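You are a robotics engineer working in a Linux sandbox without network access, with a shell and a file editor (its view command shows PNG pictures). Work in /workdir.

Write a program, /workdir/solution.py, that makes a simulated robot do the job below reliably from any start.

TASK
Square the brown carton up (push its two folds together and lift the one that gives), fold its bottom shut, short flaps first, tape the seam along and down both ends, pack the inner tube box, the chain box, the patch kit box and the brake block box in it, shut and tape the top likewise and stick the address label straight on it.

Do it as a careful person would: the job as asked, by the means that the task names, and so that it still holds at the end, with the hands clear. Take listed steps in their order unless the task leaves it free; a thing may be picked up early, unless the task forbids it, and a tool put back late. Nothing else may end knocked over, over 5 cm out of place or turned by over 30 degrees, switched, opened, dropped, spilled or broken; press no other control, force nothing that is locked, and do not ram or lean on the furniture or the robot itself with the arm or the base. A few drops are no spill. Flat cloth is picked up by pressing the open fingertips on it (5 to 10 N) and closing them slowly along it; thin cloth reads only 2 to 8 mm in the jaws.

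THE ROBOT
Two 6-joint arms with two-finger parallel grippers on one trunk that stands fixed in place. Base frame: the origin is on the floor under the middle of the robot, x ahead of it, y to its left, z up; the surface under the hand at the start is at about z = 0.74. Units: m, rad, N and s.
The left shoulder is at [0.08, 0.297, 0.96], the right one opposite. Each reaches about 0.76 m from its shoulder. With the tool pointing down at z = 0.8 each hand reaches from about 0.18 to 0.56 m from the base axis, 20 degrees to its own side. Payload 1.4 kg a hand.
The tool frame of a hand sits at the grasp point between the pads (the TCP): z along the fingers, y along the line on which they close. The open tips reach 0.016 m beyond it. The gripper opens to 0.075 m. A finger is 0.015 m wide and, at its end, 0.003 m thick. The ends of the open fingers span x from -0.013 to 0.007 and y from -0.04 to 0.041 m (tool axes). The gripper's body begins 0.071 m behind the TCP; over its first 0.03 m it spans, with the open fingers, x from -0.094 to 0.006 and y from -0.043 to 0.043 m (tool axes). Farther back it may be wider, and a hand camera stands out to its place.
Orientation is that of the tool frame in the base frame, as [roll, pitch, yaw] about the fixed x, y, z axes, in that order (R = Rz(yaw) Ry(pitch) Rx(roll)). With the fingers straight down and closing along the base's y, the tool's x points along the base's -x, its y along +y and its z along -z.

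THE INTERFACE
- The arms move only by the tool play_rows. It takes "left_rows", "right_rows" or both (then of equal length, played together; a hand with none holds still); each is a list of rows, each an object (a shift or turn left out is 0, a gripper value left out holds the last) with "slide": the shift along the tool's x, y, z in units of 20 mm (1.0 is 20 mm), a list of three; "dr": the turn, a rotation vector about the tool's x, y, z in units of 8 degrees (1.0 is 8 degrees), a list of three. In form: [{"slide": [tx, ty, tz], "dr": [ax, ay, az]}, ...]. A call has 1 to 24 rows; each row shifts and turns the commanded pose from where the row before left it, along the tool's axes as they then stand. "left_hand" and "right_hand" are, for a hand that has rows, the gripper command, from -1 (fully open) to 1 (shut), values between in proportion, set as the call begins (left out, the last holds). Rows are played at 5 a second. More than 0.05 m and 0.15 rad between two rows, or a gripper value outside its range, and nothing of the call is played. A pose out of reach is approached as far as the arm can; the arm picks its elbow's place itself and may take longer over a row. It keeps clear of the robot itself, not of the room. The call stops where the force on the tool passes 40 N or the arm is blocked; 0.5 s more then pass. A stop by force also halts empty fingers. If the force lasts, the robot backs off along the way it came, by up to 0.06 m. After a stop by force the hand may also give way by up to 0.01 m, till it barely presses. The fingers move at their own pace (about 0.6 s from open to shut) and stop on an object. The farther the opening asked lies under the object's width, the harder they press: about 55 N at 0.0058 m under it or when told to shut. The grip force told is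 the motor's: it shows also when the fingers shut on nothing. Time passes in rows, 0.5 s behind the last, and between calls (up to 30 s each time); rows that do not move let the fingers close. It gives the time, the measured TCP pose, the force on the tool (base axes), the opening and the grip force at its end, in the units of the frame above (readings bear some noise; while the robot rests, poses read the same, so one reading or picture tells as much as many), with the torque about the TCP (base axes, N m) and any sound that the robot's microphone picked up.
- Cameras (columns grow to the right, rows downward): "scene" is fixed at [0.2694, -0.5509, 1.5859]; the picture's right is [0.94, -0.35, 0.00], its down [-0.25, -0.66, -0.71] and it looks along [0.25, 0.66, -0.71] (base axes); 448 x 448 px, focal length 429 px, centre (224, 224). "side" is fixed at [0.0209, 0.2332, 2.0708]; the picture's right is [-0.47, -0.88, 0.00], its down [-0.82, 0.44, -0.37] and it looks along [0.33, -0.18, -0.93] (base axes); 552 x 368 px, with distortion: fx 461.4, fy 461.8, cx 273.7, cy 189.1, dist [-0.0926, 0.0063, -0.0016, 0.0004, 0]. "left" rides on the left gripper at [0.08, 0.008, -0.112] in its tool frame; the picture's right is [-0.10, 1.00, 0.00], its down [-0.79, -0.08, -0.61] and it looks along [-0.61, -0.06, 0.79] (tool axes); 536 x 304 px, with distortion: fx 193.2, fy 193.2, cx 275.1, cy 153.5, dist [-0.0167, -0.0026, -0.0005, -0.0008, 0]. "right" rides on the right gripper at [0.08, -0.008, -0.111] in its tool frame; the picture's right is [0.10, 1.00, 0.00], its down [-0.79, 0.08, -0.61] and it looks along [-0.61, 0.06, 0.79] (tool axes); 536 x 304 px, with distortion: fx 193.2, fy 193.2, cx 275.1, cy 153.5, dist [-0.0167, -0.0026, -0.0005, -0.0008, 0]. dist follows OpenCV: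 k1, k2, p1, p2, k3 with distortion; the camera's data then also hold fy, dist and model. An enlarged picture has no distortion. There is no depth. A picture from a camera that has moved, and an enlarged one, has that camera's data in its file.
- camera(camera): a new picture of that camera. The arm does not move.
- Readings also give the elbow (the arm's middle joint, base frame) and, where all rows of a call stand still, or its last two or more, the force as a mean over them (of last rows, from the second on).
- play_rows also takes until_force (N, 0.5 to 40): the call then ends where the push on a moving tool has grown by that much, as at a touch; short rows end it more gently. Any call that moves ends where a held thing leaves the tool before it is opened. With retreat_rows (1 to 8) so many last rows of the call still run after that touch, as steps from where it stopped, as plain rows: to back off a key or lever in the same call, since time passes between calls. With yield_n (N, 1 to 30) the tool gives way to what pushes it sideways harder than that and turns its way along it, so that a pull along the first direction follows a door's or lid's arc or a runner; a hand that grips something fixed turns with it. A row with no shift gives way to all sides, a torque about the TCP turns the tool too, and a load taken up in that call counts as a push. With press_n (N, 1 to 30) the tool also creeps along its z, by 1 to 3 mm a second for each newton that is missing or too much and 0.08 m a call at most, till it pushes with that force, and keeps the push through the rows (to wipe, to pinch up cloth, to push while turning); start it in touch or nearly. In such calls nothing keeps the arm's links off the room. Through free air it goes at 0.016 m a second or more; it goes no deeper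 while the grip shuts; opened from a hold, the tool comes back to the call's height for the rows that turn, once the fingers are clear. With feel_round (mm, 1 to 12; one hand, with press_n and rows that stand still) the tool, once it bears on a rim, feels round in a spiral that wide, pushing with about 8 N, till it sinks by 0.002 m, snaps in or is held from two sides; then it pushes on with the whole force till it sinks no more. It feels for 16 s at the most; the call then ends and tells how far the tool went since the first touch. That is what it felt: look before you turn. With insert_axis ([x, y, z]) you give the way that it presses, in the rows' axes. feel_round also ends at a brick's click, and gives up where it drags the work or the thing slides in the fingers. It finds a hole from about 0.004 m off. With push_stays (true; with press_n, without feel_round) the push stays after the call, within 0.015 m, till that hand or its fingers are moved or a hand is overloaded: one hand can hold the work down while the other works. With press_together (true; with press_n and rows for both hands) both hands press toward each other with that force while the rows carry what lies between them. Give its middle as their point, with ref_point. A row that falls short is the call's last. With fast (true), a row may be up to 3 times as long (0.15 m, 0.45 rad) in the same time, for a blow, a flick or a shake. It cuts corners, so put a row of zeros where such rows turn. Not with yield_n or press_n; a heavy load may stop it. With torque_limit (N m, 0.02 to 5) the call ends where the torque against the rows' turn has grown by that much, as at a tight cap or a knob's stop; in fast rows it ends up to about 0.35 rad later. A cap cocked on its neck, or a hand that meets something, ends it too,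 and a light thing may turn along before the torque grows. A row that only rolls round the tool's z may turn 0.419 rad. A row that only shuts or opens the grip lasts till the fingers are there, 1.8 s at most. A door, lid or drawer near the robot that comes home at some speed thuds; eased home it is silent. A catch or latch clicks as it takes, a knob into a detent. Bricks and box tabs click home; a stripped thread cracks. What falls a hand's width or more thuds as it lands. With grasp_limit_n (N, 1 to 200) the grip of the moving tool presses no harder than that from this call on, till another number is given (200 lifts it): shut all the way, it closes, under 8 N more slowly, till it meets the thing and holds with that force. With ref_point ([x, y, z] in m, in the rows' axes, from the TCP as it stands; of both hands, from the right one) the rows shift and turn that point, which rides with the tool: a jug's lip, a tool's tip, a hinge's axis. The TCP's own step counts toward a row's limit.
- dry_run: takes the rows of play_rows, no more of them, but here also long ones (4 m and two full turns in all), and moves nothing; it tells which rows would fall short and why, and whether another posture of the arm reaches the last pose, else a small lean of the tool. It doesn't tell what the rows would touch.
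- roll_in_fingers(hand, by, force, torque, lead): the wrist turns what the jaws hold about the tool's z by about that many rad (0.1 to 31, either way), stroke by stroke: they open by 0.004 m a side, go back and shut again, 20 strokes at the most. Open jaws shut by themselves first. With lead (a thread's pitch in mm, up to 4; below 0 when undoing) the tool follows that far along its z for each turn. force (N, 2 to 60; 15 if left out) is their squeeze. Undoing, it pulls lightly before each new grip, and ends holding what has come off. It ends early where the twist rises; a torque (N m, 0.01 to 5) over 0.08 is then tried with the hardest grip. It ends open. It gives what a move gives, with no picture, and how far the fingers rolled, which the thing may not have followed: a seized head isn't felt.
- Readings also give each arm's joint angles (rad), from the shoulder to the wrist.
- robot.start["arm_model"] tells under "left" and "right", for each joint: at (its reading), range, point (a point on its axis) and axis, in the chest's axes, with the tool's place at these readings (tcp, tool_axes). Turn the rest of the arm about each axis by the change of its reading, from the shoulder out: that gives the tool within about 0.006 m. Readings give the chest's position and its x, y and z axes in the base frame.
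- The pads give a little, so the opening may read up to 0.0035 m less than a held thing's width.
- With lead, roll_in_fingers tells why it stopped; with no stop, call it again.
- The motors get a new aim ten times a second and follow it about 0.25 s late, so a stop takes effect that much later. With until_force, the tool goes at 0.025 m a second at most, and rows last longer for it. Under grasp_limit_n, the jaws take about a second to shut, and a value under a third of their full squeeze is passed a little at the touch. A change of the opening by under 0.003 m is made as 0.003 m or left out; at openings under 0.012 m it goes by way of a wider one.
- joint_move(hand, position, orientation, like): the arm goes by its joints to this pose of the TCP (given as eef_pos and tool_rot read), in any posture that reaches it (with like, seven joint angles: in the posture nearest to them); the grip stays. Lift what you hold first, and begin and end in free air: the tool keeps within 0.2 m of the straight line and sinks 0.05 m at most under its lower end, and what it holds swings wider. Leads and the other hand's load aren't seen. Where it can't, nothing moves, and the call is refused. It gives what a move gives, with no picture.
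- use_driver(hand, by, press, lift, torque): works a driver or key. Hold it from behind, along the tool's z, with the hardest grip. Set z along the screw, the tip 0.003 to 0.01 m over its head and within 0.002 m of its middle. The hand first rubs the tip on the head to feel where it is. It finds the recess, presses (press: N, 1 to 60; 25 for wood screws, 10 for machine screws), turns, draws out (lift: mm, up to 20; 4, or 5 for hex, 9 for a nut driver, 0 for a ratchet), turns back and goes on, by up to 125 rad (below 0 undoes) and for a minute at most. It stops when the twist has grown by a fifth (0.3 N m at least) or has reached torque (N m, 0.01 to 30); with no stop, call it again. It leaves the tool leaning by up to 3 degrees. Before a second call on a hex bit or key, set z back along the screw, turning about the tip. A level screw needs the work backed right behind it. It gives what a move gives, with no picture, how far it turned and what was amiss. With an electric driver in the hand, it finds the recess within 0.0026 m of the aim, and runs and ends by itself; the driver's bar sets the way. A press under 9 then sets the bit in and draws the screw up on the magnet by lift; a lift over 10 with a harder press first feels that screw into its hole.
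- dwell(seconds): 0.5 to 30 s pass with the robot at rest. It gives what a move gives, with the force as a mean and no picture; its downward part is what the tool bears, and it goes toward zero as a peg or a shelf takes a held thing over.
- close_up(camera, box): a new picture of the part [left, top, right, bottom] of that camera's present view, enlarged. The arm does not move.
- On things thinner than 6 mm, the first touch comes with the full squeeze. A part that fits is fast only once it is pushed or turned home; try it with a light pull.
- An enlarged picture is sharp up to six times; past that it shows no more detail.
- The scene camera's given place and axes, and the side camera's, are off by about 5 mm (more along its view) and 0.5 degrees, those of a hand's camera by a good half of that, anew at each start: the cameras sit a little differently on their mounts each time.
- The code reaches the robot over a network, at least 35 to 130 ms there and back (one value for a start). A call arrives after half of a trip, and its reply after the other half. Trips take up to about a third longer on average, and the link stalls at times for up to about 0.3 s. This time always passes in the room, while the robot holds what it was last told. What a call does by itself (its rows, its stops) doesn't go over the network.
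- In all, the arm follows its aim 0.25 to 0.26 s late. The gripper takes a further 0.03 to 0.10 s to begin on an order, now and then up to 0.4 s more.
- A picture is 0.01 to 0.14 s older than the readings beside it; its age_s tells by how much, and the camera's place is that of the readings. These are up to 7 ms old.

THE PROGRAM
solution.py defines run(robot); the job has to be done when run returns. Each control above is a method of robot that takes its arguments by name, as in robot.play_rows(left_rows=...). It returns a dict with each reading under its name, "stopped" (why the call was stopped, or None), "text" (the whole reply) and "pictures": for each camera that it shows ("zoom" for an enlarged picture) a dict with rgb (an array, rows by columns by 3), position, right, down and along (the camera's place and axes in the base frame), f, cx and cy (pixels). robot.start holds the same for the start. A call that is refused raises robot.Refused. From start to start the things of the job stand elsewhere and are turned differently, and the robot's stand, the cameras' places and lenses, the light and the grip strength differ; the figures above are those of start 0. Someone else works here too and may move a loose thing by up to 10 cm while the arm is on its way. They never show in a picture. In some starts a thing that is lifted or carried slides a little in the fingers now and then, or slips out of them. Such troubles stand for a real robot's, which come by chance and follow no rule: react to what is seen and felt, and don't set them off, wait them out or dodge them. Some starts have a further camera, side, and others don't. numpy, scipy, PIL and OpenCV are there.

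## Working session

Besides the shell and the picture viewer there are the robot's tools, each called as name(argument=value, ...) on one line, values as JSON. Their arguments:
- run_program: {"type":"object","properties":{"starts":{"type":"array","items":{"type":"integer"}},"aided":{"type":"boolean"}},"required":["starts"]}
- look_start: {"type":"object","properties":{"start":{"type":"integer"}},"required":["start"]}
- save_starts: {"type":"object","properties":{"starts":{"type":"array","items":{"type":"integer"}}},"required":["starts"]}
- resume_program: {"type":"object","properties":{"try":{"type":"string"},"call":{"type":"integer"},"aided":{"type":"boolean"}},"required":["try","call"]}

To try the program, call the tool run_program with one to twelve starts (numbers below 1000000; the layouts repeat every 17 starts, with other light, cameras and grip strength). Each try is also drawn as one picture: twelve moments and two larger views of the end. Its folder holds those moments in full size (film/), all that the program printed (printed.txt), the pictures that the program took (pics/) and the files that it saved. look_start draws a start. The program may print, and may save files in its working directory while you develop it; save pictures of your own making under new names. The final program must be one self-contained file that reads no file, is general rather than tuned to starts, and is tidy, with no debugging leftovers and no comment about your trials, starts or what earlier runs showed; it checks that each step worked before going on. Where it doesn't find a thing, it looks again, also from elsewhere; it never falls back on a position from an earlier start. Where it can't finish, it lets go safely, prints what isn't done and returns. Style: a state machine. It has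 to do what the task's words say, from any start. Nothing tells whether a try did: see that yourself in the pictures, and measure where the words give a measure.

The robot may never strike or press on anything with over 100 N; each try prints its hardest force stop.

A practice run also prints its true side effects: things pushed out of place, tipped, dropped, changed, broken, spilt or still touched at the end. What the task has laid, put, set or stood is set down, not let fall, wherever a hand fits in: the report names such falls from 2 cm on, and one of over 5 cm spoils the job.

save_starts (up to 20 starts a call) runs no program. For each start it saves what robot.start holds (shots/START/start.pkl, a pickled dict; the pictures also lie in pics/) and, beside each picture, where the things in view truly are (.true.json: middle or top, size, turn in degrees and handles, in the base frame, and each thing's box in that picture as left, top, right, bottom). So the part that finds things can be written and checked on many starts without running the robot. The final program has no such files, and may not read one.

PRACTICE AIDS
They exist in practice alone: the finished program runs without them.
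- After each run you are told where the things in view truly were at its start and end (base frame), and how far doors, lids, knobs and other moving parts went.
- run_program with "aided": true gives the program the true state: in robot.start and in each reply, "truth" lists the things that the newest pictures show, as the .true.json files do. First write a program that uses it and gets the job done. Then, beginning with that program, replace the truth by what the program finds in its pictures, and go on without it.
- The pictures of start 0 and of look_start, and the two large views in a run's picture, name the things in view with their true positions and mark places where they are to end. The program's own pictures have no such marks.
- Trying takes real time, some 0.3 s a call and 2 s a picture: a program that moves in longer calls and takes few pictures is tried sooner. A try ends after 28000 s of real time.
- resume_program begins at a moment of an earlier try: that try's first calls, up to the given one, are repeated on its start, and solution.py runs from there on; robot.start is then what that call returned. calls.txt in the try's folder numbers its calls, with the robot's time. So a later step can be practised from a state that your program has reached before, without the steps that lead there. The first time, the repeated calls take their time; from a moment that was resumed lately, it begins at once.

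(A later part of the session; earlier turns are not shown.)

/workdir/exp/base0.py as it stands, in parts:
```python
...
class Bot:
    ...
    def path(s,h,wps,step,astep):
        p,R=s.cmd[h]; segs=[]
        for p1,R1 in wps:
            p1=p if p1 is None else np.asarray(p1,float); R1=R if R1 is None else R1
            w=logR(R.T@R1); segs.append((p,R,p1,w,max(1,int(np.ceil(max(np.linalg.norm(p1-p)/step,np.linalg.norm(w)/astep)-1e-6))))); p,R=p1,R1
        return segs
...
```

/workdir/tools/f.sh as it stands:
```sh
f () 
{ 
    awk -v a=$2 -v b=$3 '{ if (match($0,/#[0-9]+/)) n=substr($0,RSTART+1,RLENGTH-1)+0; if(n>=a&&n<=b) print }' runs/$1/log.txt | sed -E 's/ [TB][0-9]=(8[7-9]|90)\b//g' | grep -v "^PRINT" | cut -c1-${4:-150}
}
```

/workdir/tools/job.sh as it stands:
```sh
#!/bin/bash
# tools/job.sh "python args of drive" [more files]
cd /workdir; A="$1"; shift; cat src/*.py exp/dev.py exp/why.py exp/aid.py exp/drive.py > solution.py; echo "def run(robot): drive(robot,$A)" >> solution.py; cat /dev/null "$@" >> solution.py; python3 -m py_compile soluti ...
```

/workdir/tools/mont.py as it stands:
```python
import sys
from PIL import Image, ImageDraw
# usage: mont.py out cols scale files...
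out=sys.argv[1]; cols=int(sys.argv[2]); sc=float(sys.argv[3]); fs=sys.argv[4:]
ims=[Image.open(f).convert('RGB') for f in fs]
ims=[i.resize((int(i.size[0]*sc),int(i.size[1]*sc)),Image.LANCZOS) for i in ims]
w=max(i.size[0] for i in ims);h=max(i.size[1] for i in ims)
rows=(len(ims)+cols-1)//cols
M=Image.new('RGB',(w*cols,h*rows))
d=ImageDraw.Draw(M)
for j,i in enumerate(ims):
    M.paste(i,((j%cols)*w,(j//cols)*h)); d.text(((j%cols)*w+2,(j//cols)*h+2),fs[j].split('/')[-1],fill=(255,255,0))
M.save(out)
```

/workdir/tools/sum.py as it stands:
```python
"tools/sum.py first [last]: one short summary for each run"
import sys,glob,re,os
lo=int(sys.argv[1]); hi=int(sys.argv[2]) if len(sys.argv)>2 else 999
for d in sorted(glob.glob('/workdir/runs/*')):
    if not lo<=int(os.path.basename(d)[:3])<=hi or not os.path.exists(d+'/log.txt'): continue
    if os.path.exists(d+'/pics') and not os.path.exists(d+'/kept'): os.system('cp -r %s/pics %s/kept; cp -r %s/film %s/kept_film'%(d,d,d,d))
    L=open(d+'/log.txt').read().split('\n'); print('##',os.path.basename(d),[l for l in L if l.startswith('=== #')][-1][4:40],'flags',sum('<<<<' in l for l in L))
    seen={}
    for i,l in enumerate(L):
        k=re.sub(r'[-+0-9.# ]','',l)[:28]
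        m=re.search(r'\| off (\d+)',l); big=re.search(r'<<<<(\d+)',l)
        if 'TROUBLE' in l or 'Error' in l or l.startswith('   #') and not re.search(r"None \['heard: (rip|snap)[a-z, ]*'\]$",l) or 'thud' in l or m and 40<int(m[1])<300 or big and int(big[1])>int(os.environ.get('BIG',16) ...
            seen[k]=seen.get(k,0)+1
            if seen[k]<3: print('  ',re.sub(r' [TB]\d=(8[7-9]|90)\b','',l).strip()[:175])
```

resume_program(try="104_start105", call=943, aided=true)

```text
start 105: the program ran to its end; ended at 1770 s after 65 calls; force stops 0; side effects: none; picture: runs/106_start105/film.png
truly, at the start (base frame, m): inner tube box middle [0.461, 0.283, 0.761], turned -176.0 degrees; brown carton inside top [0.405, -0.09, 0.823], turned -90.0 degrees; chain box middle [0.363, 0.169, 0.755], turned -29.0 degrees; patch kit box middle [0.5, 0.062, 0.752], turned 15.0 degrees; brake block box middle [0.51, 0.15, 0.755], turned -72.0 degrees; address label middle [0.625, 0.14, 0.815], turned -90.0 degrees; brown carton left bottom flap middle [0.363, -0.06, 0.748], turned to 0.0 degrees (shut 90.0, open 0.0); brown carton front bottom flap middle [0.359, -0.09, 0.742], turned to 0.0 degrees (shut 90.0, open 0.0); brown carton back bottom flap middle [0.359, -0.25, 0.751], turned to 0.0 degrees (shut 90.0, open 0.0); brown carton left wall middle [0.45, -0.06, 0.748], turned to 2.0 degrees (shut 90.0, open 0.0); brown carton right bottom flap middle [0.362, -0.28, 0.745], turned to -0.0 degrees (shut 90.0, open 0.0); brown carton back wall middle [0.45, -0.25, 0.751], turned to 178.0 degrees (shut 90.0, open 0.0); brown carton right wall middle [0.45, -0.28, 0.745], turned to 2.0 degrees (shut 90.0, open 0.0); brown carton left top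 flap middle [0.537, -0.06, 0.748], turned to 0.0 degrees (shut 90.0, open 0.0); brown carton front top flap middle [0.541, -0.09, 0.742], turned to 0.0 degrees (shut 90.0, open 0.0); brown carton back top flap middle [0.541, -0.25, 0.751], turned to 0.0 degrees (shut 90.0, open 0.0)
truly, at the end (base frame, m): brown carton middle [0.482, -0.114, 0.792], turned -96.0 degrees; address label middle [0.364, -0.108, 0.846], turned 174.0 degrees; brown carton right top flap middle [0.393, -0.176, 0.839], turned to 90.0 degrees (shut 90.0, open 0.0); brown carton back top flap middle [0.36, -0.101, 0.843], turned to 90.3 degrees (shut 90.0, open 0.0); brown carton right wall middle [0.389, -0.216, 0.792], turned to 89.8 degrees (shut 90.0, open 0.0); brown carton front top flap middle [0.442, -0.109, 0.843], turned to 90.2 degrees (shut 90.0, open 0.0); brown carton back wall middle [0.32, -0.096, 0.792], turned to 90.2 degrees (shut 90.0, open 0.0); brown carton left top flap middle [0.409, -0.034, 0.839], turned to 90.0 degrees (shut 90.0, open 0.0)
truly, parts that move: brown carton left bottom flap turns from 90 (shut) to 0 (open) degrees: 0 at the start, 0 to 0 on the way, 0 at the end; brown carton front bottom flap turns from 90 (shut) to 0 (open) degrees: 0 at the start, 0 to 0 on the way, 0 at the end; brown carton back bottom flap turns from 90 (shut) to 0 (open) degrees: 0 at the start, 0 to 90 on the way, 90 at the end; brown carton left wall turns from 90 (shut) to 0 (open) degrees: 2 at the start, 2 to 89.8 on the way, 89.8 at the end; brown carton right bottom flap turns from 90 (shut) to 0 (open) degrees: -0 at the start, -0 to -0 on the way, -0 at the end; brown carton back wall turns from 90 (shut) to 0 (open) degrees: 178 at the start, 90.2 to 178 on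 the way, 90.2 at the end; brown carton right wall turns from 90 (shut) to 0 (open) degrees: 2 at the start, 2 to 89.8 on the way, 89.8 at the end; brown carton left top flap turns from 90 (shut) to 0 (open) degrees: 0 at the start, 0 to 90 on the way, 90 at the end
Done.
```

```bash
cd /workdir; source tools/f.sh; f 106_start105 900 1100 170; cat src/*.py > /tmp/plain.py; tools/job.sh "None,troubles=10"
```

```text
=== #943 take_label t=1686 cpu=0 
#946 take_label carton 0.395 -0.104 0.792 u84 z1.00 th90 | off 2 sl 2.39/0.02 0s +1 +2 +0 yaw+0.2 th-1  
#955 take_label label [0.619 0.139 0.815] -1 | off 2 slr 1.54/0.00 0s +0 -3 +0 yaw-0.8 
#966 take_label label [0.637 0.16  0.815] -0 | off 29 slr 0.00/0.42 0s +129 +13 -24 yaw-1.4 <<<<134
=== #966 lay_label t=1715 cpu=2 
#971 lay_label carton 0.395 -0.104 0.792 u84 z1.00 th90 | off 4 sl 3.51/0.06 0s +0 -2 +0 yaw-0.1 th+0  
=== #986 press_label t=1746 cpu=2 
#993 press_label carton 0.395 -0.103 0.792 u84 z1.00 th90 | off 6 slr 2.79/0.19 1s +0 +4 +0 yaw+0.4 th-0  
#999 press_label carton 0.395 -0.103 0.792 u84 z1.00 th90 | off 2 slr 2.94/0.20 1s +0 +2 +0 yaw+0.4 th-1  
#1004 press_label carton 0.395 -0.103 0.792 u84 z1.00 th90 | off 1 slr 3.08/0.19 1s +1 +3 +0 yaw+0.2 th-1  
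#1007 press_label label [ 0.359 -0.103  0.845] -96 | off 8 sr 1.52/0.05 0s +1 +3 -1 yaw+0.3 
=== #1007 finish t=1766 cpu=4 
=== end #1008
```

View /workdir/runs/106_start105/film.png

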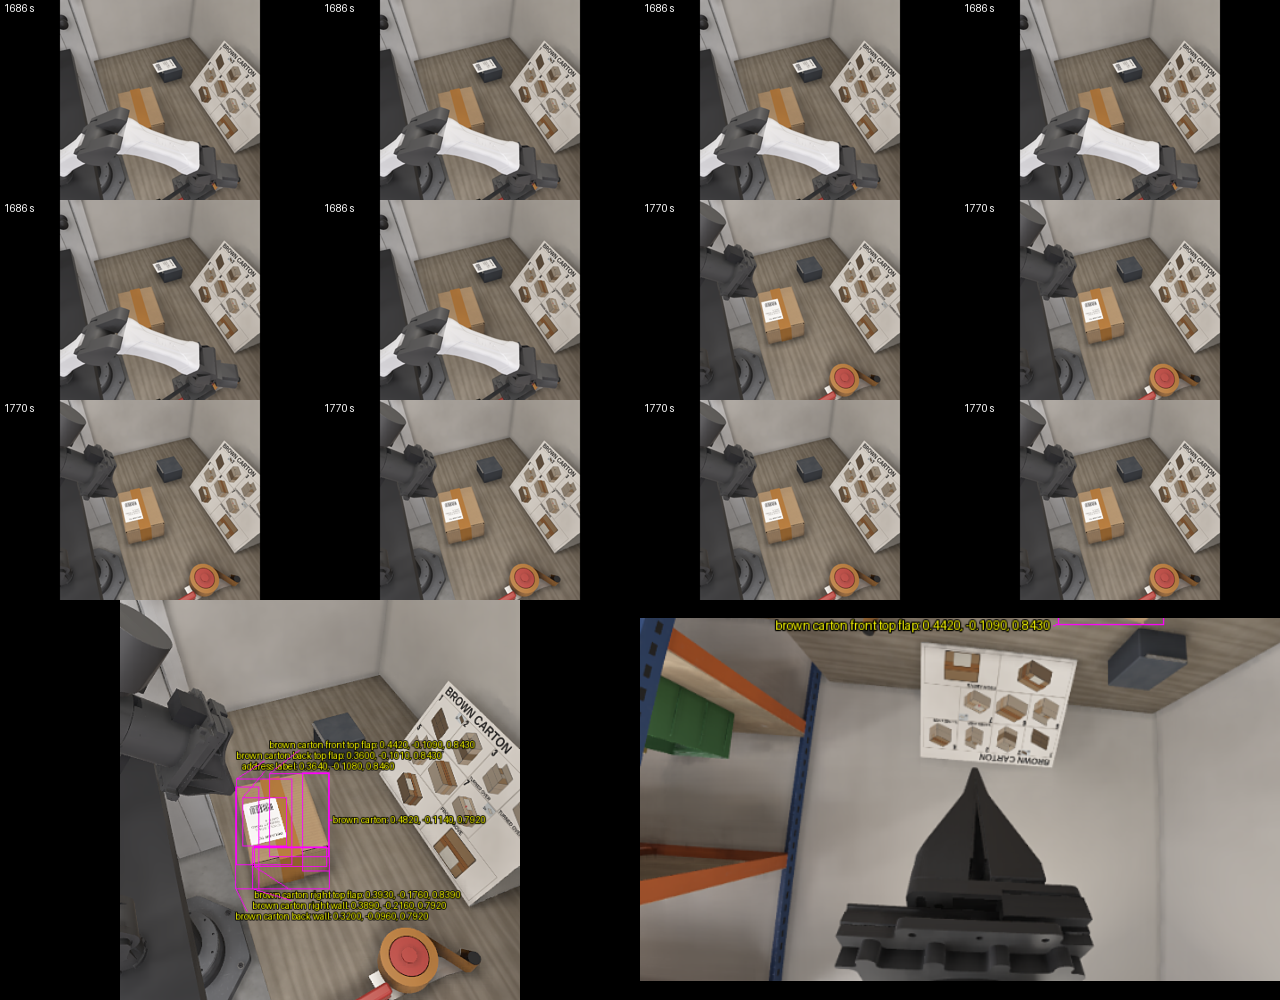

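run_program(starts=[104,106,107], aided=true)

```text
start 104: the program ran to its end; ended at 1750 s after 1103 calls; force stops 0; side effects: none; picture: runs/107_start104/film.png
truly, at the start (base frame, m): brown carton middle [0.331, 0.069, 0.742], turned -80.0 degrees; inner tube box middle [0.252, 0.461, 0.761], turned 144.0 degrees; brown carton inside top [0.287, 0.061, 0.823], turned -80.0 degrees; chain box middle [0.337, 0.337, 0.755], turned 15.0 degrees; patch kit box middle [0.362, 0.244, 0.752], turned -83.0 degrees; brake block box middle [0.231, 0.276, 0.755], turned -29.0 degrees; address label middle [0.513, 0.328, 0.815], turned -89.0 degrees; brown carton front bottom flap middle [0.241, 0.052, 0.742], turned to 0.0 degrees (shut 90.0, open 0.0); brown carton back bottom flap middle [0.269, -0.105, 0.751], turned to 0.0 degrees (shut 90.0, open 0.0); brown carton left bottom flap middle [0.239, 0.082, 0.748], turned to 0.0 degrees (shut 90.0, open 0.0); brown carton back wall middle [0.359, -0.089, 0.751], turned to 178.0 degrees (shut 90.0, open 0.0); brown carton left wall middle [0.325, 0.098, 0.748], turned to 2.0 degrees (shut 90.0, open 0.0); brown carton right bottom flap middle [0.279, -0.134, 0.745], turned to -0.0 degrees (shut 90.0, open 0.0); brown carton right wall middle [0.365, -0.119, 0.745], turned to 2.0 degrees (shut 90.0, open 0.0); brown carton front top flap middle [0.42, 0.085, 0.742], turned to 0.0 degrees (shut 90.0, open 0.0); brown carton left top flap middle [0.411, 0.114, 0.748], turned to 0.0 degrees (shut 90.0, open 0.0)
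truly, at the end (base frame, m): brown carton middle [0.482, -0.1, 0.792], turned -97.0 degrees; chain box middle [0.412, -0.028, 0.762], turned 83.0 degrees; patch kit box middle [0.394, -0.146, 0.801], turned -97.0 degrees; brake block box middle [0.41, -0.029, 0.792], turned 83.0 degrees; address label middle [0.362, -0.095, 0.845], turned 173.0 degrees; brown carton right top flap middle [0.394, -0.16, 0.839], turned to 90.0 degrees (shut 90.0, open 0.0); brown carton back top flap middle [0.361, -0.082, 0.843], turned to 90.2 degrees (shut 90.0, open 0.0); brown carton right wall middle [0.388, -0.2, 0.792], turned to 91.1 degrees (shut 90.0, open 0.0); brown carton front top flap middle [0.442, -0.095, 0.843], turned to 90.2 degrees (shut 90.0, open 0.0); red tape gun middle [0.379, -0.331, 0.769], turned 2.0 degrees
truly, parts that move: brown carton front bottom flap turns from 90 (shut) to 0 (open) degrees: 0 at the start, 0 to 90.3 on the way, 90 at the end; brown carton back bottom flap turns from 90 (shut) to 0 (open) degrees: 0 at the start, -2.5 to 90.3 on the way, 90 at the end; brown carton left bottom flap turns from 90 (shut) to 0 (open) degrees: 0 at the start, 0 to 120 on the way, 89.7 at the end; brown carton back wall turns from 90 (shut) to 0 (open) degrees: 178 at the start, 45 to 178 on the way, 88.9 at the end; brown carton left wall turns from 90 (shut) to 0 (open) degrees: 2 at the start, 2 to 135 on the way, 91.1 at the end; brown carton right bottom flap turns from 90 (shut) to 0 (open) degrees: -0 at the start, -0.1 to 112.1 on the way, 89.7 at the end; brown carton right wall turns from 90 (shut) to 0 (open) degrees: 2 at the start, 2 to 135 on the way, 91.1 at the end; brown carton front top flap turns from 90 (shut) to 0 (open) degrees: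 0 at the start, -1.2 to 90.3 on the way, 90.2 at the end
stand_up: the carton does not stay where it was seen
stand_up: the carton does not stand as it should
pack: the chain box is not to be seen
Done.

start 106: the program ran to its end; ended at 3565 s after 1953 calls; force stops 1, the hardest at 44 N; side effects: none; picture: runs/107_start106/film.png
truly, at the start (base frame, m): brown carton middle [0.39, -0.052, 0.742], turned -80.0 degrees; inner tube box middle [0.29, 0.131, 0.761], turned 22.0 degrees; brown carton inside top [0.346, -0.06, 0.824], turned -80.0 degrees; chain box middle [0.621, 0.273, 0.755], turned 168.0 degrees; patch kit box middle [0.411, 0.269, 0.752], turned 179.0 degrees; brake block box middle [0.377, 0.363, 0.755], turned -77.0 degrees; address label middle [0.612, 0.159, 0.815], turned -88.0 degrees; brown carton left bottom flap middle [0.298, -0.038, 0.748], turned to 0.0 degrees (shut 90.0, open 0.0); brown carton front bottom flap middle [0.3, -0.069, 0.742], turned to 0.0 degrees (shut 90.0, open 0.0); brown carton left wall middle [0.385, -0.023, 0.748], turned to 2.0 degrees (shut 90.0, open 0.0); brown carton left top flap middle [0.471, -0.007, 0.748], turned to 0.0 degrees (shut 90.0, open 0.0); brown carton back bottom flap middle [0.329, -0.226, 0.751], turned to 0.0 degrees (shut 90.0, open 0.0); brown carton front top flap middle [0.48, -0.036, 0.742], turned to 0.0 degrees (shut 90.0, open 0.0); brown carton back wall middle [0.418, -0.21, 0.751], turned to 178.0 degrees (shut 90.0, open 0.0); brown carton back top flap middle [0.508, -0.193, 0.751], turned to 0.0 degrees (shut 90.0, open 0.0); label feeder middle [0.638, 0.159, 0.777], turned -88.0 degrees
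truly, at the end (base frame, m): brown carton middle [0.486, -0.081, 0.792], turned -93.0 degrees; inner tube box middle [0.402, -0.132, 0.768], turned 89.0 degrees; chain box middle [0.414, -0.018, 0.762], turned -98.0 degrees; brake block box middle [0.412, -0.029, 0.792], turned 83.0 degrees; address label middle [0.357, -0.087, 0.846], turned 176.0 degrees; brown carton right top flap middle [0.4, -0.149, 0.839], turned to 90.0 degrees (shut 90.0, open 0.0); brown carton back top flap middle [0.363, -0.077, 0.843], turned to 90.3 degrees (shut 90.0, open 0.0); brown carton right wall middle [0.398, -0.189, 0.792], turned to 88.8 degrees (shut 90.0, open 0.0); brown carton front top flap middle [0.446, -0.079, 0.843], turned to 90.2 degrees (shut 90.0, open 0.0)
truly, parts that move: brown carton left bottom flap turns from 90 (shut) to 0 (open) degrees: 0 at the start, 0 to 117.4 on the way, 89.7 at the end; brown carton front bottom flap turns from 90 (shut) to 0 (open) degrees: 0 at the start, -1.5 to 90.3 on the way, 90 at the end; brown carton left wall turns from 90 (shut) to 0 (open) degrees: 2 at the start, 2 to 135 on the way, 88.8 at the end; brown carton left top flap turns from 90 (shut) to 0 (open) degrees: 0 at the start, 0 to 109.6 on the way, 90 at the end; brown carton back bottom flap turns from 90 (shut) to 0 (open) degrees: 0 at the start, -1.2 to 90.3 on the way, 90 at the end; brown carton front top flap turns from 90 (shut) to 0 (open) degrees: 0 at the start, -0.6 to 90.3 on the way, 90.2 at the end; brown carton back wall turns from 90 (shut) to 0 (open) degrees: 178 at the start, 45 to 178 on the way, 91.2 at the end; brown carton back top flap turns from 90 (shut) to 0 (open) degrees: 0 at the start, 0 to 90.3 on the way, 90.3 at the end
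check_tape: the tape does not hold the flaps
tape: no posture serves to take the gun
tape: the gun has turned in the fingers
tape: no posture serves to tape the seam
tape_far_end: a move was cut short: stopped in row 14 (left hand): the force on the tool passed its limit at 44 N (the readings are from after the sto
check_tape: the tape does not hold the flaps
fold_long_flaps: no posture serves to bend a flap
Done.

start 107: the program ran to its end; ended at 1447 s after 900 calls; force stops 0; side effects: none; picture: runs/107_start107/film.png
truly, at the start (base frame, m): brown carton middle [0.415, -0.051, 0.742], turned -88.0 degrees; inner tube box middle [0.331, 0.156, 0.761], turned -46.0 degrees; brown carton inside top [0.371, -0.052, 0.823], turned -88.0 degrees; chain box middle [0.324, 0.282, 0.755], turned 25.0 degrees; patch kit box middle [0.446, 0.122, 0.752], turned -42.0 degrees; brake block box middle [0.469, 0.213, 0.755], turned -114.0 degrees; address label middle [0.585, 0.239, 0.815], turned -120.0 degrees; brown carton left bottom flap middle [0.327, -0.024, 0.748], turned to 0.0 degrees (shut 90.0, open 0.0); brown carton front bottom flap middle [0.324, -0.054, 0.742], turned to 0.0 degrees (shut 90.0, open 0.0); brown carton left wall middle [0.414, -0.021, 0.748], turned to 2.0 degrees (shut 90.0, open 0.0); brown carton back bottom flap middle [0.33, -0.214, 0.751], turned to 0.0 degrees (shut 90.0, open 0.0); brown carton right bottom flap middle [0.335, -0.244, 0.745], turned to -0.0 degrees (shut 90.0, open 0.0); brown carton back wall middle [0.422, -0.21, 0.751], turned to 178.0 degrees (shut 90.0, open 0.0); brown carton left top flap middle [0.501, -0.017, 0.748], turned to 0.0 degrees (shut 90.0, open 0.0); brown carton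 front top flap middle [0.507, -0.047, 0.742], turned to 0.0 degrees (shut 90.0, open 0.0); brown carton right wall middle [0.423, -0.241, 0.745], turned to 2.0 degrees (shut 90.0, open 0.0)
truly, at the end (base frame, m): brown carton middle [0.486, -0.096, 0.792], turned -96.0 degrees; inner tube box middle [0.398, -0.138, 0.768], turned -95.0 degrees; brown carton inside top [0.405, -0.088, 0.748], turned -96.0 degrees; chain box middle [0.408, -0.033, 0.762], turned -96.0 degrees; patch kit box middle [0.398, -0.143, 0.801], turned -95.0 degrees; brake block box middle [0.405, -0.038, 0.792], turned 85.0 degrees; address label middle [0.369, -0.09, 0.845], turned 174.0 degrees; brown carton right top flap middle [0.398, -0.159, 0.839], turned to 89.9 degrees (shut 90.0, open 0.0); brown carton back top flap middle [0.363, -0.084, 0.843], turned to 90.2 degrees (shut 90.0, open 0.0); brown carton right wall middle [0.394, -0.199, 0.792], turned to 89.7 degrees (shut 90.0, open 0.0)
truly, parts that move: brown carton left bottom flap turns from 90 (shut) to 0 (open) degrees: 0 at the start, 0 to 117.2 on the way, 89.7 at the end; brown carton front bottom flap turns from 90 (shut) to 0 (open) degrees: 0 at the start, 0 to 90.3 on the way, 90 at the end; brown carton left wall turns from 90 (shut) to 0 (open) degrees: 2 at the start, 2 to 135 on the way, 89.7 at the end; brown carton back bottom flap turns from 90 (shut) to 0 (open) degrees: 0 at the start, 0 to 90.3 on the way, 90 at the end; brown carton right bottom flap turns from 90 (shut) to 0 (open) degrees: -0 at the start, -0 to 115.8 on the way, 89.7 at the end; brown carton back wall turns from 90 (shut) to 0 (open) degrees: 178 at the start, 45 to 178 on the way, 90.3 at the end; brown carton left top flap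 turns from 90 (shut) to 0 (open) degrees: 0 at the start, 0 to 109.8 on the way, 89.9 at the end; brown carton front top flap turns from 90 (shut) to 0 (open) degrees: 0 at the start, -3.7 to 90.3 on the way, 90.2 at the end
tape_far_end: a move was cut short: out of reach
take_stock: a move was cut short: out of reach
take_stock: a move was cut short: out of reach
take_stock: a move was cut short: out of reach
Done.
```

```bash
cd /workdir; python3 tools/sum.py 107 | cut -c1-230; grep -h "gains" runs/107_*/log.txt | head -60
```

```text
## 107_start104 #1102 finish t=1746 cpu=161  flags 24
   #160 carry carton 0.359 -0.027 0.805 u91 z-0.00 th50  | off 18 slr 6.72/1.35 1s +44 -2 +22 yaw+3.0 th+33 T0-5 B2+6 T3-3 B3-4 <<<<66
   #168 carry carton 0.359 -0.023 0.808 u91 z-0.00 th54 B3=-3 | off 16 slr 7.83/1.27 1s +45 +2 +19 yaw-1.4 th+27 T0-5 B0-4 B2+5 T3-4 <<<<53
   #176 carry carton 0.359 -0.022 0.809 u91 z-0.00 th55 B3=-3 | off 19 slr 7.89/1.02 1s +54 +8 +12 yaw+2.3 th+11 T0-4 B0-5 T3-5 <<<<59
   TROUBLE the carton does not stay where it was seen #184 ['stand_up:2243', 'carry:2202', 'approach:1971']
   #204 take_stock carton 0.361 -0.019 0.811 u92 z0.00 th57 T0=-3 T2=6 B3=-3 | off 71 lslr 20.40/0.23 3s +0 -3 +4 yaw+0.1 th-1 T0+4 T1+3 T2-5 T3-5
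   #274 carry carton 0.431 -0.081 0.823 u90 z0.00 th86 T3=-10 | off 194 slr 5.09/0.55 1s -18 -11 +14 yaw-1.2 th-1 B0-12 T1+4 B1+7 T2+4 B2+3 B3-8 <<<<27
   TROUBLE the carton does not stand as it should #274 ['stand_up:2244']
   #293 take_stock carton 0.431 -0.081 0.823 u90 z0.00 th86 B0=-12 T2=5 T3=-10 B3=-7 | off 20 lslr 23.13/0.92 3s -1 -12 +14 yaw-0.1 th-2 T0+6 B0+5 T1+11 B1+6 B2+8 T3+5 <<<<18
   #616 take_box chain box [0.239 0.032 0.755] -116 | off 106 sr 1.05/0.12 0s +1 -0 +0 yaw+2.5
   TROUBLE the chain box is not to be seen #645 ['pack:2462', 'put_down:2018', 'find:1793']
   #737 pack chain box [0.407 0.003 0.762] -97 | off 35 sr 0.80/0.06 0s +4 +31 +0 yaw-2.4 <<<<35
## 107_start106 #1952 finish t=3561 cpu=263  flags 55
   #474 fetch_box chain box [0.592 0.279 0.755] 168 | off 119 slr 2.12/0.21 0s -8 -0 +0 yaw+1.5 <<<<10
   #782 tape_far_end carton 0.397 -0.082 0.792 u83 z1.00 th89 T1=53 | off 2 sl 2.45/0.04 0s -3 -1 +0 yaw+0.4 th+1 T1+37 <<<<37
   #813 check_tape carton 0.397 -0.082 0.792 u83 z1.00 th89 T1=52 T3=53 | off 1 sl 2.04/0.03 0s -3 -1 +0 yaw+0.6 th+1 T1+38 T3+37 <<<<38
   #853 check_tape carton 0.400 -0.043 0.792 u87 z1.00 th89 T1=52 | off 47 lslr 12.53/0.78 2s -3 -1 +0 yaw+0.7 th+1 T3-38 <<<<38
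   TROUBLE the tape does not hold the flaps #853 ['check_tape:2406']
   TROUBLE no posture serves to take the gun #917 ['tape:2357', 'take_gun:2053', 'approach:1964', 'plan:2050', 'best_of:601']
   #938 take_stock carton 0.397 -0.045 0.792 u84 z1.00 th89 T1=52 | off 1 lslr 14.84/0.40 2s -2 -1 +0 yaw+0.1 th+0 T3-38 <<<<38
   #1046 tape_far_end carton 0.398 -0.082 0.792 u81 z1.00 th89 T1=53 | off 2 sl 2.25/0.03 0s -3 -1 +0 yaw+0.3 th+1 T1+37 <<<<37
   #1126 carry carton 0.291 -0.112 0.792 u125 z1.00 th89 T3=53 | off 133 slr 6.66/0.09 1s -1 -3 +0 yaw+0.3 th-0 T3+37 <<<<37
   #1133 carry carton 0.291 -0.112 0.792 u125 z1.00 th89 T3=52 | off 1 slr 4.95/0.18 0s -0 -3 +0 yaw+0.4 th-1 T3+38 <<<<38
   #1194 hold_seam carton 0.378 -0.142 0.792 u109 z1.00 th89 T1=50 T3=53 | off 104 sl 2.56/0.05 0s -2 -2 +0 yaw-0.1 th-0 T1+40 T3+37 <<<<40
   #1215 tape carton 0.374 -0.137 0.792 u109 z1.00 th89 T1=50 T3=53 | off 6 sl 2.61/0.05 0s -1 -3 +0 yaw-0.1 th-1 T1+40 T3+37 <<<<40
   TROUBLE the gun has turned in the fingers #1218 ['tape:2362']
   #1278 tape carton 0.374 -0.137 0.792 u109 z1.00 th89 T1=50 T3=52 | off 1 sl 2.57/0.04 0s -2 -3 +0 yaw-0.2 th-1 T1+40 T3+38 <<<<40
   TROUBLE no posture serves to tape the seam #1281 ['tape:2363', 'taping_slope:2350', 'best_of:601']
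   #1326 take_stock carton 0.347 -0.169 0.792 u136 z1.00 th89 T1=51 T3=53 | off 7 lslr 12.93/1.19 3s +26 +34 +0 yaw-26.3 th-2 T1+39 T3+37 <<<<82
   #1450 hold_seam carton 0.397 -0.091 0.792 u94 z1.00 th89 T1=53 | off 35 sl 3.21/0.09 0s -3 +0 +0 yaw-0.2 th+1 T1+37 <<<<37
   #1494 stopped in row 14 (left hand): the force on the tool passed its limit at 44 N (the readings are from after the stop); the commanded pose is now the measured one []
   TROUBLE a move was cut short: stopped in row 14 (left hand): the force on the tool passed its limit at 44 N (the readings are from after the stop); the commanded pose is now t
   TROUBLE the tape does not hold the flaps #1648 ['check_tape:2406']
   #1692 fold_long_flaps carton 0.393 -0.075 0.792 u81 z1.00 th89 T1=77 T3=66 | off 5 slr 4.15/0.16 1s -3 -1 +0 yaw+0.7 th+1 T1+13 T3+24 <<<<24
   TROUBLE no posture serves to bend a flap #1692 ['fold_long_flaps:2312', 'pinch:2295', 'approach:1964', '<lambda>:2295', 'best_of:601']
## 107_start107 #898 finish t=1440 cpu=117  flags 14
   #48 take_in label [0.577 0.244 0.815] 150 | off 287 slrl 4.48/0.05 2s -8 +5 +0 yaw+0.1 <<<<10
   #302 None ['left hand out of reach, approached as far as the arm can: row 3 (row 3: the arm would meet the other arm; short by 0.011 m and 0.017 rad)']
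   TROUBLE a move was cut short: out of reach #304 ['tape_far_end:2393', 'stand_back:1979', 'travel:1321', 'move:1253']
   #307 None ['left hand out of reach, approached as far as the arm can: row 1 (row 1: the arm would meet the other arm; short by 0.017 m and 0.035 rad)']
   TROUBLE a move was cut short: out of reach #309 ['take_stock:1910', 'let_go:2036', 'stand_back:1979', 'travel:1321', 'move:1253']
   #519 pack chain box [0.406 0.012 0.762] -95 | off 32 sr 0.45/0.09 0s +2 +41 +0 yaw+0.2 <<<<41
   gains #492 scene [0.56 0.57 0.54 0.56 0.  ]
   gains #494 left [0.   0.   0.36 0.   0.19]
   gains #1009 scene [0.55 0.56 0.54 0.56 0.  ]
   gains #1011 left [0.   0.   0.   0.   0.26]
   gains #338 scene [0.43 0.5  0.5  0.   0.  ]
   gains #341 left [0.  0.  0.  0.  0.3]
   gains #343 left [0.   0.44 0.55 0.   0.42]
   gains #347 left [0.   0.   0.52 0.   0.38]
   gains #352 right [0.27 0.   0.   0.55 0.  ]
   gains #814 scene [-0.03 -0.13 -0.04  0.    0.  ]
   gains #816 left [-0.06 -0.42  0.05  0.    0.01]
   gains #819 left [ 0.    0.    0.03  0.   -0.02]
   gains #823 left [0.   0.   0.04 0.   0.01]
   gains #827 right [ 0.    0.    0.   -0.03  0.  ]
   gains #830 right [-0.04 -0.38  0.02 -0.57  0.  ]
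   gains #834 right [0.03 0.   0.   0.54 0.  ]
   gains #1077 scene [-0.04 -0.15 -0.03  0.    0.  ]
   gains #1080 left [ 0.    0.    0.    0.   -0.01]
   gains #1083 left [ 0.    0.   -0.11  0.   -0.06]
   gains #1087 left [ 0.    0.   -0.13  0.   -0.02]
   gains #1091 right [ 0.    0.    0.   -0.02  0.  ]
   gains #1094 right [ 0.05 -0.06 -0.05 -0.24  0.  ]
   gains #1098 right [0.02 0.   0.   0.15 0.  ]
   gains #1143 scene [-0.03 -0.01 -0.    0.    0.  ]
   gains #1145 left [-0.07 -0.41  0.07  0.   -0.  ]
   gains #1148 left [ 0.    0.    0.04  0.   -0.01]
   gains #1152 left [ 0.    0.    0.04  0.   -0.01]
   gains #1156 right [ 0.    0.    0.   -0.02  0.  ]
   gains #1159 right [ 0.01  0.    0.   -0.01  0.  ]
   gains #1163 right [ 0.02  0.    0.   -0.01  0.  ]
   gains #1328 scene [-0.01  0.49 -0.04 -0.02  0.  ]
   gains #1330 left [ 0.   -0.45 -0.02  0.   -0.  ]
   gains #1333 left [ 0.  0.  0.  0. -0.]
   gains #1335 left [-0.04 -0.08  0.06  0.   -0.  ]
   gains #1340 right [ 0.07  0.08  0.02 -0.    0.  ]
   gains #1342 right [ 0.02  0.    0.   -0.04  0.  ]
   gains #1346 right [ 0.05  0.    0.01 -0.01  0.  ]
   gains #1398 scene [-0.03 -0.41 -0.03  0.    0.  ]
   gains #1401 left [ 0.    0.   -0.02  0.    0.  ]
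   gains #1403 left [ 0.   -0.    0.06  0.   -0.01]
   gains #1407 left [ 0.    0.    0.02  0.   -0.01]
   gains #1411 right [ 0.    0.    0.   -0.02  0.  ]
   gains #1414 right [-0.02  0.    0.   -0.01  0.  ]
   gains #1418 right [ 0.01 -0.    0.   -0.    0.  ]
   gains #1543 scene [-0.01  0.62  0.    0.33  0.  ]
   gains #1546 left [ 0.    0.   -0.01  0.   -0.01]
   gains #1549 left [ 0.    0.    0.07  0.   -0.02]
   gains #1552 left [ 0.   -0.05  0.06  0.   -0.01]
   gains #1557 right [ 0.03 -0.52  0.04  0.    0.  ]
   gains #1559 right [0.   0.   0.   0.49 0.  ]
   gains #1563 right [ 0.04 -0.01 -0.01  0.47  0.  ]
   gains #1609 scene [-0.03 -0.33 -0.02  0.    0.  ]
   gains #1612 left [ 0.    0.    0.    0.   -0.01]
   gains #1615 left [ 0.    0.   -0.11  0.   -0.02]
   gains #1619 left [ 0.    0.   -0.01  0.   -0.03]
   gains #1623 right [0.   0.   0.   0.52 0.  ]
   gains #1626 right [0.02 0.   0.   0.11 0.  ]
   gains #1630 right [0.06 0.   0.   0.55 0.  ]
   gains #1836 scene [0.41 0.48 0.53 0.   0.  ]
   gains #1839 left [0.   0.   0.   0.   0.31]
```

```bash
cd /workdir; source tools/f.sh; f 107_start106 740 945 190 | grep -v gains | grep -v "take_stock .* box"
```

```text
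#743 hold_seam carton 0.397 -0.082 0.792 u83 z1.00 th89 | off 7 slr 4.68/0.10 0s -3 -1 +0 yaw+0.4 th+1  
=== #743 tape t=1144 cpu=109 
#750 take_gun gun [ 0.391 -0.557  0.769] 17 | off 0 slr 2.63/0.29 0s +3 -0 +0 yaw+2.4 
#761 tape carton 0.397 -0.082 0.792 u83 z1.00 th89 | off 1 sl 3.97/0.09 0s -3 -1 +0 yaw+0.1 th+1  
#764 held gun slid [-7.  2. 18.] [-0.2 -0.5 -2.9] +5 -1 +7 yaw-11.3 tilt-1.8 | -13 +2 -1 yaw-14.4 tilt-2.3 |
   roll #769 [-0.126 -0.02  79.     4.     0.   ] [-113.   -6.  -12.]
   roll #770 [-0.126 -0.003 79.     2.5    0.   ] [-104.   -7.    8.]
   roll #771 [-0.121  0.003 79.     2.5    0.   ] [-96.  -7.  13.]
   roll #772 [-0.015  0.012 92.     1.    -4.5  ] [-15.   4.  10.]
=== #772 tape_far_end t=1186 cpu=112 
#775 tape_far_end carton 0.397 -0.082 0.792 u83 z1.00 th89 | off 3 s 1.50/0.06 0s -4 -2 +0 yaw+0.7 th-0  
   roll #777 [ 0.085  0.012 35.     0.5   -4.   ] [92.  3.  6.]
#782 tape_far_end carton 0.397 -0.082 0.792 u83 z1.00 th89 T1=53 | off 2 sl 2.45/0.04 0s -3 -1 +0 yaw+0.4 th+1 T1+37 <<<<37
   roll #784 [ 0.122  0.008 35.     0.    -1.   ] [124.   3.   2.]
   roll #785 [ 0.134 -0.015 35.     0.     0.   ] [135.   4. -17.]
   roll #786 [ 0.126 -0.06  41.     0.     0.   ] [133.   2. -63.]
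#794 held gun slid [ 1. -0. -6.] [ 0.5 -0.9  3.8] +12 -2 +19 yaw-1.5 tilt-0.2 | +8 +1 +15 yaw+2.3 tilt-0.9 |
   felt 5.3
#809 put_down gun [ 0.388 -0.56   0.769] 17 | off 4 sr 1.97/0.05 0s +3 -1 +0 yaw+2.4 
=== #809 check_tape t=1258 cpu=115 
#813 check_tape carton 0.397 -0.082 0.792 u83 z1.00 th89 T1=52 T3=53 | off 1 sl 2.04/0.03 0s -3 -1 +0 yaw+0.6 th+1 T1+38 T3+37 <<<<38
#853 check_tape carton 0.400 -0.043 0.792 u87 z1.00 th89 T1=52 | off 47 lslr 12.53/0.78 2s -3 -1 +0 yaw+0.7 th+1 T3-38 <<<<38
TROUBLE the tape does not hold the flaps #853 ['check_tape:2406']
l [0.288 0.304 1.185] err [ 0 -1  0] dq [-0.2 -0.1 -0.3  1.1 -0.  -1. ] F [-1.9 -0.4  1.5] w 0.0000
r [ 0.275 -0.304  1.196] err [-4  2  4] dq [-1.3  0.2  0.6  0.2  1.6 -0. ] F [ 2.6  0.6 -4.1] w 0.0457
=== #853 take_stock t=1381 cpu=120 
#870 take_stock carton 0.400 -0.043 0.792 u87 z1.00 th89 T1=52 T3=52 | off 1 lslr 14.79/0.44 3s -3 -1 +0 yaw+0.2 th+0  
#870 take_stock gun [ 0.387 -0.559  0.769] 15 | off 6 lslr 3.28/0.13 1s  
=== #870 fold_long_flaps t=1426 cpu=126 
#878 pinch carton 0.398 -0.043 0.792 u86 z1.00 th89 T1=54 T3=53 | off 2 slr 3.11/0.10 1s -3 -2 +0 yaw+1.1 th+1 T2-3 
#884 fold_long_flaps carton 0.397 -0.044 0.792 u86 z1.00 th89 T1=52 T3=65 | off 5 sr 2.64/0.09 0s -4 -2 +0 yaw+0.6 th+0 T2-3 
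#892 pinch carton 0.397 -0.044 0.792 u86 z1.00 th89 T1=52 T3=65 | off 4 slr 4.32/0.14 0s -2 -1 +0 yaw-0.3 th+0 T0+5 T3+6 
#900 fold_long_flaps carton 0.398 -0.044 0.792 u85 z1.00 th89 T1=41 T3=65 | off 3 slr 4.44/0.17 1s -2 -0 +0 yaw-0.6 th-0 T0+6 T2+4 T3+6 
=== #900 hold_seam t=1472 cpu=128 
#917 hold_seam carton 0.397 -0.044 0.792 u84 z1.00 th89 | off 3 slr 4.19/0.09 0s -3 -1 +0 yaw+0.4 th-0  
=== #917 tape t=1500 cpu=129 
TROUBLE no posture serves to take the gun #917 ['tape:2357', 'take_gun:2053', 'approach:1964', 'plan:2050', 'best_of:601']
taping_plan right 14005 of 13: 4:joints[ 71  91  14 -27 -66 -80]; 4:[0.02 0.   0.88] sph55/58 -3mm; 4:trunk* sph55/58 -2mm; 5:joints[ 72  92  14 -27 -66 -81]; 5:[0.02 0.   0.88] sph55/58 -5m
taping_plan right 6569 of 10: 0:joints[ 43  -2 167 -91 -47 -21]; 1:joints[ 46   2 164 -93 -50 -23]; 2:joints[ 47   2 163 -96 -47 -17]
=== #917 take_stock t=1500 cpu=131 
#938 take_stock carton 0.397 -0.045 0.792 u84 z1.00 th89 T1=52 | off 1 lslr 14.84/0.40 2s -2 -1 +0 yaw+0.1 th+0 T3-38 <<<<38
#938 take_stock gun [ 0.386 -0.559  0.769] 15 | off 1 lslr 2.33/0.01 0s  
=== #938 stand_up t=1560 cpu=134 
```

```bash
cd /workdir; grep -E "heard|roll #|held gun|=== #[0-9]+ tape |felt" runs/107_start106/log.txt | cut -c1-150 | grep -v " 2.5 " | head -90
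```

```text
#59 held gun slid [1. 1. 4.] [0.1 1.1 1.8] +6 -0 +1 yaw+0.6 tilt-0.7 | +7 +1 +7 yaw+2.4 tilt+0.1 |
   felt 12.2
   felt 22.8
   felt 24.3
=== #260 tape t=418 cpu=57 
#282 held gun slid [-3.  0.  2.] [-0.1 -0.1 -1.5] +7 -3 +6 yaw-11.4 tilt-2.0 | +5 -2 +2 yaw-12.4 tilt-2.2 |
   #285 None ['heard: rip']
   roll #285 [-0.126 -0.02  79.     4.     0.   ] [-118.   -4.  -14.]
   #289 None ['heard: rip, rip']
   roll #289 [-0.015  0.012 92.     1.    -4.5  ] [-10.  -1.  15.]
   #294 None ['heard: rip, rip, rip']
   #295 None ['heard: rip']
   #296 None ['heard: rip']
   roll #296 [ 0.085  0.012  5.     0.5   -4.   ] [85.  4. 10.]
   #303 None ['heard: rip']
   roll #303 [ 0.122  0.008  5.     0.    -1.   ] [123.   4.   8.]
   roll #304 [ 0.134 -0.015  5.     0.     0.   ] [134.   5. -15.]
   #305 None ['heard: rip']
   roll #305 [ 0.126 -0.06  11.     0.     0.   ] [130.   2. -62.]
   #308 None ['heard: snap']
#313 held gun slid [ 0. -1.  3.] [ 0.2 -1.   3.7] +8 -2 +3 yaw+0.1 tilt-0.3 | +6 +0 +8 yaw+3.8 tilt-0.2 |
   felt 12.3
   felt 16.1
   felt 17.0
   felt 12.1
   felt 16.4
   felt 16.2
   felt 18.0
   felt 16.6
=== #743 tape t=1144 cpu=109 
#764 held gun slid [-7.  2. 18.] [-0.2 -0.5 -2.9] +5 -1 +7 yaw-11.3 tilt-1.8 | -13 +2 -1 yaw-14.4 tilt-2.3 |
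   roll #769 [-0.126 -0.02  79.     4.     0.   ] [-113.   -6.  -12.]
   roll #772 [-0.015  0.012 92.     1.    -4.5  ] [-15.   4.  10.]
   roll #777 [ 0.085  0.012 35.     0.5   -4.   ] [92.  3.  6.]
   roll #784 [ 0.122  0.008 35.     0.    -1.   ] [124.   3.   2.]
   roll #785 [ 0.134 -0.015 35.     0.     0.   ] [135.   4. -17.]
   roll #786 [ 0.126 -0.06  41.     0.     0.   ] [133.   2. -63.]
#794 held gun slid [ 1. -0. -6.] [ 0.5 -0.9  3.8] +12 -2 +19 yaw-1.5 tilt-0.2 | +8 +1 +15 yaw+2.3 tilt-0.9 |
   felt 5.3
=== #917 tape t=1500 cpu=129 
=== #1000 tape t=1656 cpu=144 
#1025 held gun slid [-5. -0. 17.] [-0.3 -0.1 -2.7] +5 -3 +6 yaw-13.0 tilt-2.0 | -12 +1 -1 yaw-14.0 tilt-2.1 |
   roll #1030 [-0.126 -0.02  79.     4.     0.   ] [-113.   -5.  -10.]
   #1033 None ['heard: rip']
   roll #1033 [-0.015  0.012 92.     1.    -4.5  ] [-14.   1.  12.]
   #1037 None ['heard: snap']
   #1038 None ['heard: rip']
   roll #1038 [ 0.085  0.012 35.     0.5   -4.   ] [90.  1.  6.]
   roll #1048 [ 0.122  0.008 35.     0.    -1.   ] [122.   3.   5.]
   roll #1049 [ 0.134 -0.015 35.     0.     0.   ] [134.   4. -18.]
   roll #1050 [ 0.126 -0.06  41.     0.     0.   ] [132.   1. -66.]
#1058 held gun slid [-1. -0. -4.] [ 0.7 -0.9  4.3] +10 -3 +18 yaw-1.6 tilt-0.4 | +8 +2 +14 yaw+2.7 tilt-0.5 |
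   felt 6.2
=== #1194 tape t=2087 cpu=170 
#1218 held gun slid [1. 1. 8.] [ 0.   6.2 -2.2] +7 -1 +6 yaw-12.1 tilt-2.1 | +5 -1 +5 yaw+24.5 tilt+4.0 |
#1225 held gun slid [-2. -0. -2.] [ 0.4 -5.   3.5] +5 -5 +3 yaw+0.8 tilt-4.2 | +5 -2 +6 yaw+4.3 tilt-0.3 |
   felt 12.1
=== #1258 tape t=2199 cpu=177 
#1281 held gun slid [2. 1. 9.] [ 0.1  5.7 -1.7] +6 -1 +5 yaw-11.9 tilt-2.8 | +3 -1 +5 yaw+19.9 tilt+2.8 |
#1288 held gun slid [-3. -1. -3.] [ 0.4 -4.5  3.6] +5 -4 +5 yaw+0.1 tilt-3.2 | +5 -1 +7 yaw+3.8 tilt-0.1 |
   felt 11.0
=== #1450 tape t=2620 cpu=203 
#1473 held gun slid [-5.  1.  1.] [ 0.1 -0.2 -0.7] +7 +1 +6 yaw-9.8 tilt-2.2 | +6 -0 +2 yaw-10.6 tilt-2.4 |
   #1477 None ['heard: rip']
   roll #1477 [-0.126 -0.02  79.     4.     0.   ] [-123.   -8.  -13.]
   #1480 None ['heard: snap']
   roll #1480 [-0.015  0.012 92.     1.    -4.5  ] [-16.   0.   9.]
   roll #1486 [ 0.085  0.012 15.     0.5   -4.   ] [84. -2. 11.]
#1503 held gun slid [-0. -0.  4.] [ 0.1 -1.4  3. ] +10 -3 +2 yaw+1.0 tilt-0.8 | +8 +0 +8 yaw+4.0 tilt-1.7 |
   felt 13.2
=== #1757 tape t=3266 cpu=249 
#1778 held gun slid [-4.  1.  4.] [ 0.1 -0.8 -2.4] +5 -2 +6 yaw-12.6 tilt-1.9 | -0 -1 +1 yaw-17.7 tilt-2.7 |
   #1783 None ['heard: rip']
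   roll #1783 [-0.126 -0.02  79.     4.     0.   ] [-117.   -5.  -15.]
   #1787 None ['heard: rip, rip']
   roll #1787 [-0.015  0.012 92.     1.    -4.5  ] [-9. -2. 13.]
   #1792 None ['heard: rip, rip, rip']
   #1793 None ['heard: rip, rip']
   roll #1793 [ 0.085  0.012 30.     0.5   -4.   ] [85.  1.  8.]
   #1802 None ['heard: rip']
   roll #1802 [ 0.122  0.008 30.     0.    -1.   ] [121.   1.   8.]
   roll #1803 [ 0.134 -0.015 30.     0.     0.   ] [135.   4. -18.]
   #1804 None ['heard: rip, snap, rip']
   roll #1804 [ 0.126 -0.06  36.     0.     0.   ] [132.   0. -69.]
   #1807 None ['heard: snap']
#1812 held gun slid [ 1. -1.  1.] [0.4 0.1 4. ] +9 -2 +7 yaw-0.6 tilt-0.8 | +6 +1 +8 yaw+3.4 tilt-0.7 |
   felt 11.9
#1868 held gun slid [5. 2. 4.] [0.6 1.3 0.3] -1 -0 +1 yaw+1.9 tilt-1.4 | +4 +1 +8 yaw+2.3 tilt-1.1 |
   felt 13.3
```

```bash
cd /workdir; cat exp/see.py; cat > tools/pics.py <<'EOF'
"tools/pics.py RUN cols scale n n n: the pictures of these calls"
import sys,glob,os
run=glob.glob('/workdir/runs/%s*'%sys.argv[1])[0]; d='/kept/' if os.path.exists(run+'/kept') else '/pics/'
F=sorted((f for f in glob.glob(run+d+'*.png') if '/000_' not in f),key=lambda f:int(os.path.basename(f).split('_')[0])); N=[int(l.split()[0]) for l in open(run+'/calls.txt') if 'camera' in l or 'close_up' in l]
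D=dict(zip(N[::-1],F[::-1])); os.system('python3 /workdir/tools/mont.py /workdir/view/a.png %s %s '%tuple(sys.argv[2:4])+' '.join(D[int(n)] for n in sys.argv[4:] if int(n) in D))
EOF
python3 tools/pics.py 107_start106 3 0.75 762 763 764 775 781 782
```

```text
exec(open('/workdir/exp/replay.py').read())
A=[];B=[]
for rec in records(sys.argv[1]):
    if rec['n'] not in eval(sys.argv[2]) or rec['kind']!='sight' or len(sys.argv)>5 and sys.argv[5] not in rec['name']: continue
    r,E,P=scene_of(rec); s=E.sight(r['name'],r['guesses'],P,*r['args']); t=true_thing(r['truth'],r['name'],r['guesses'][0]); L=LOOKS[r['name']]
    print(r['n'],s[1:],t and errors(r['name'],s.thing,t))
    for p in P:
        a,b=detail(p,(t or s.thing).centre,float(sys.argv[3]),[L.parts(s.thing)],int(sys.argv[4])); A.append(a);B.append(b)
show(A+B,len(A))
```

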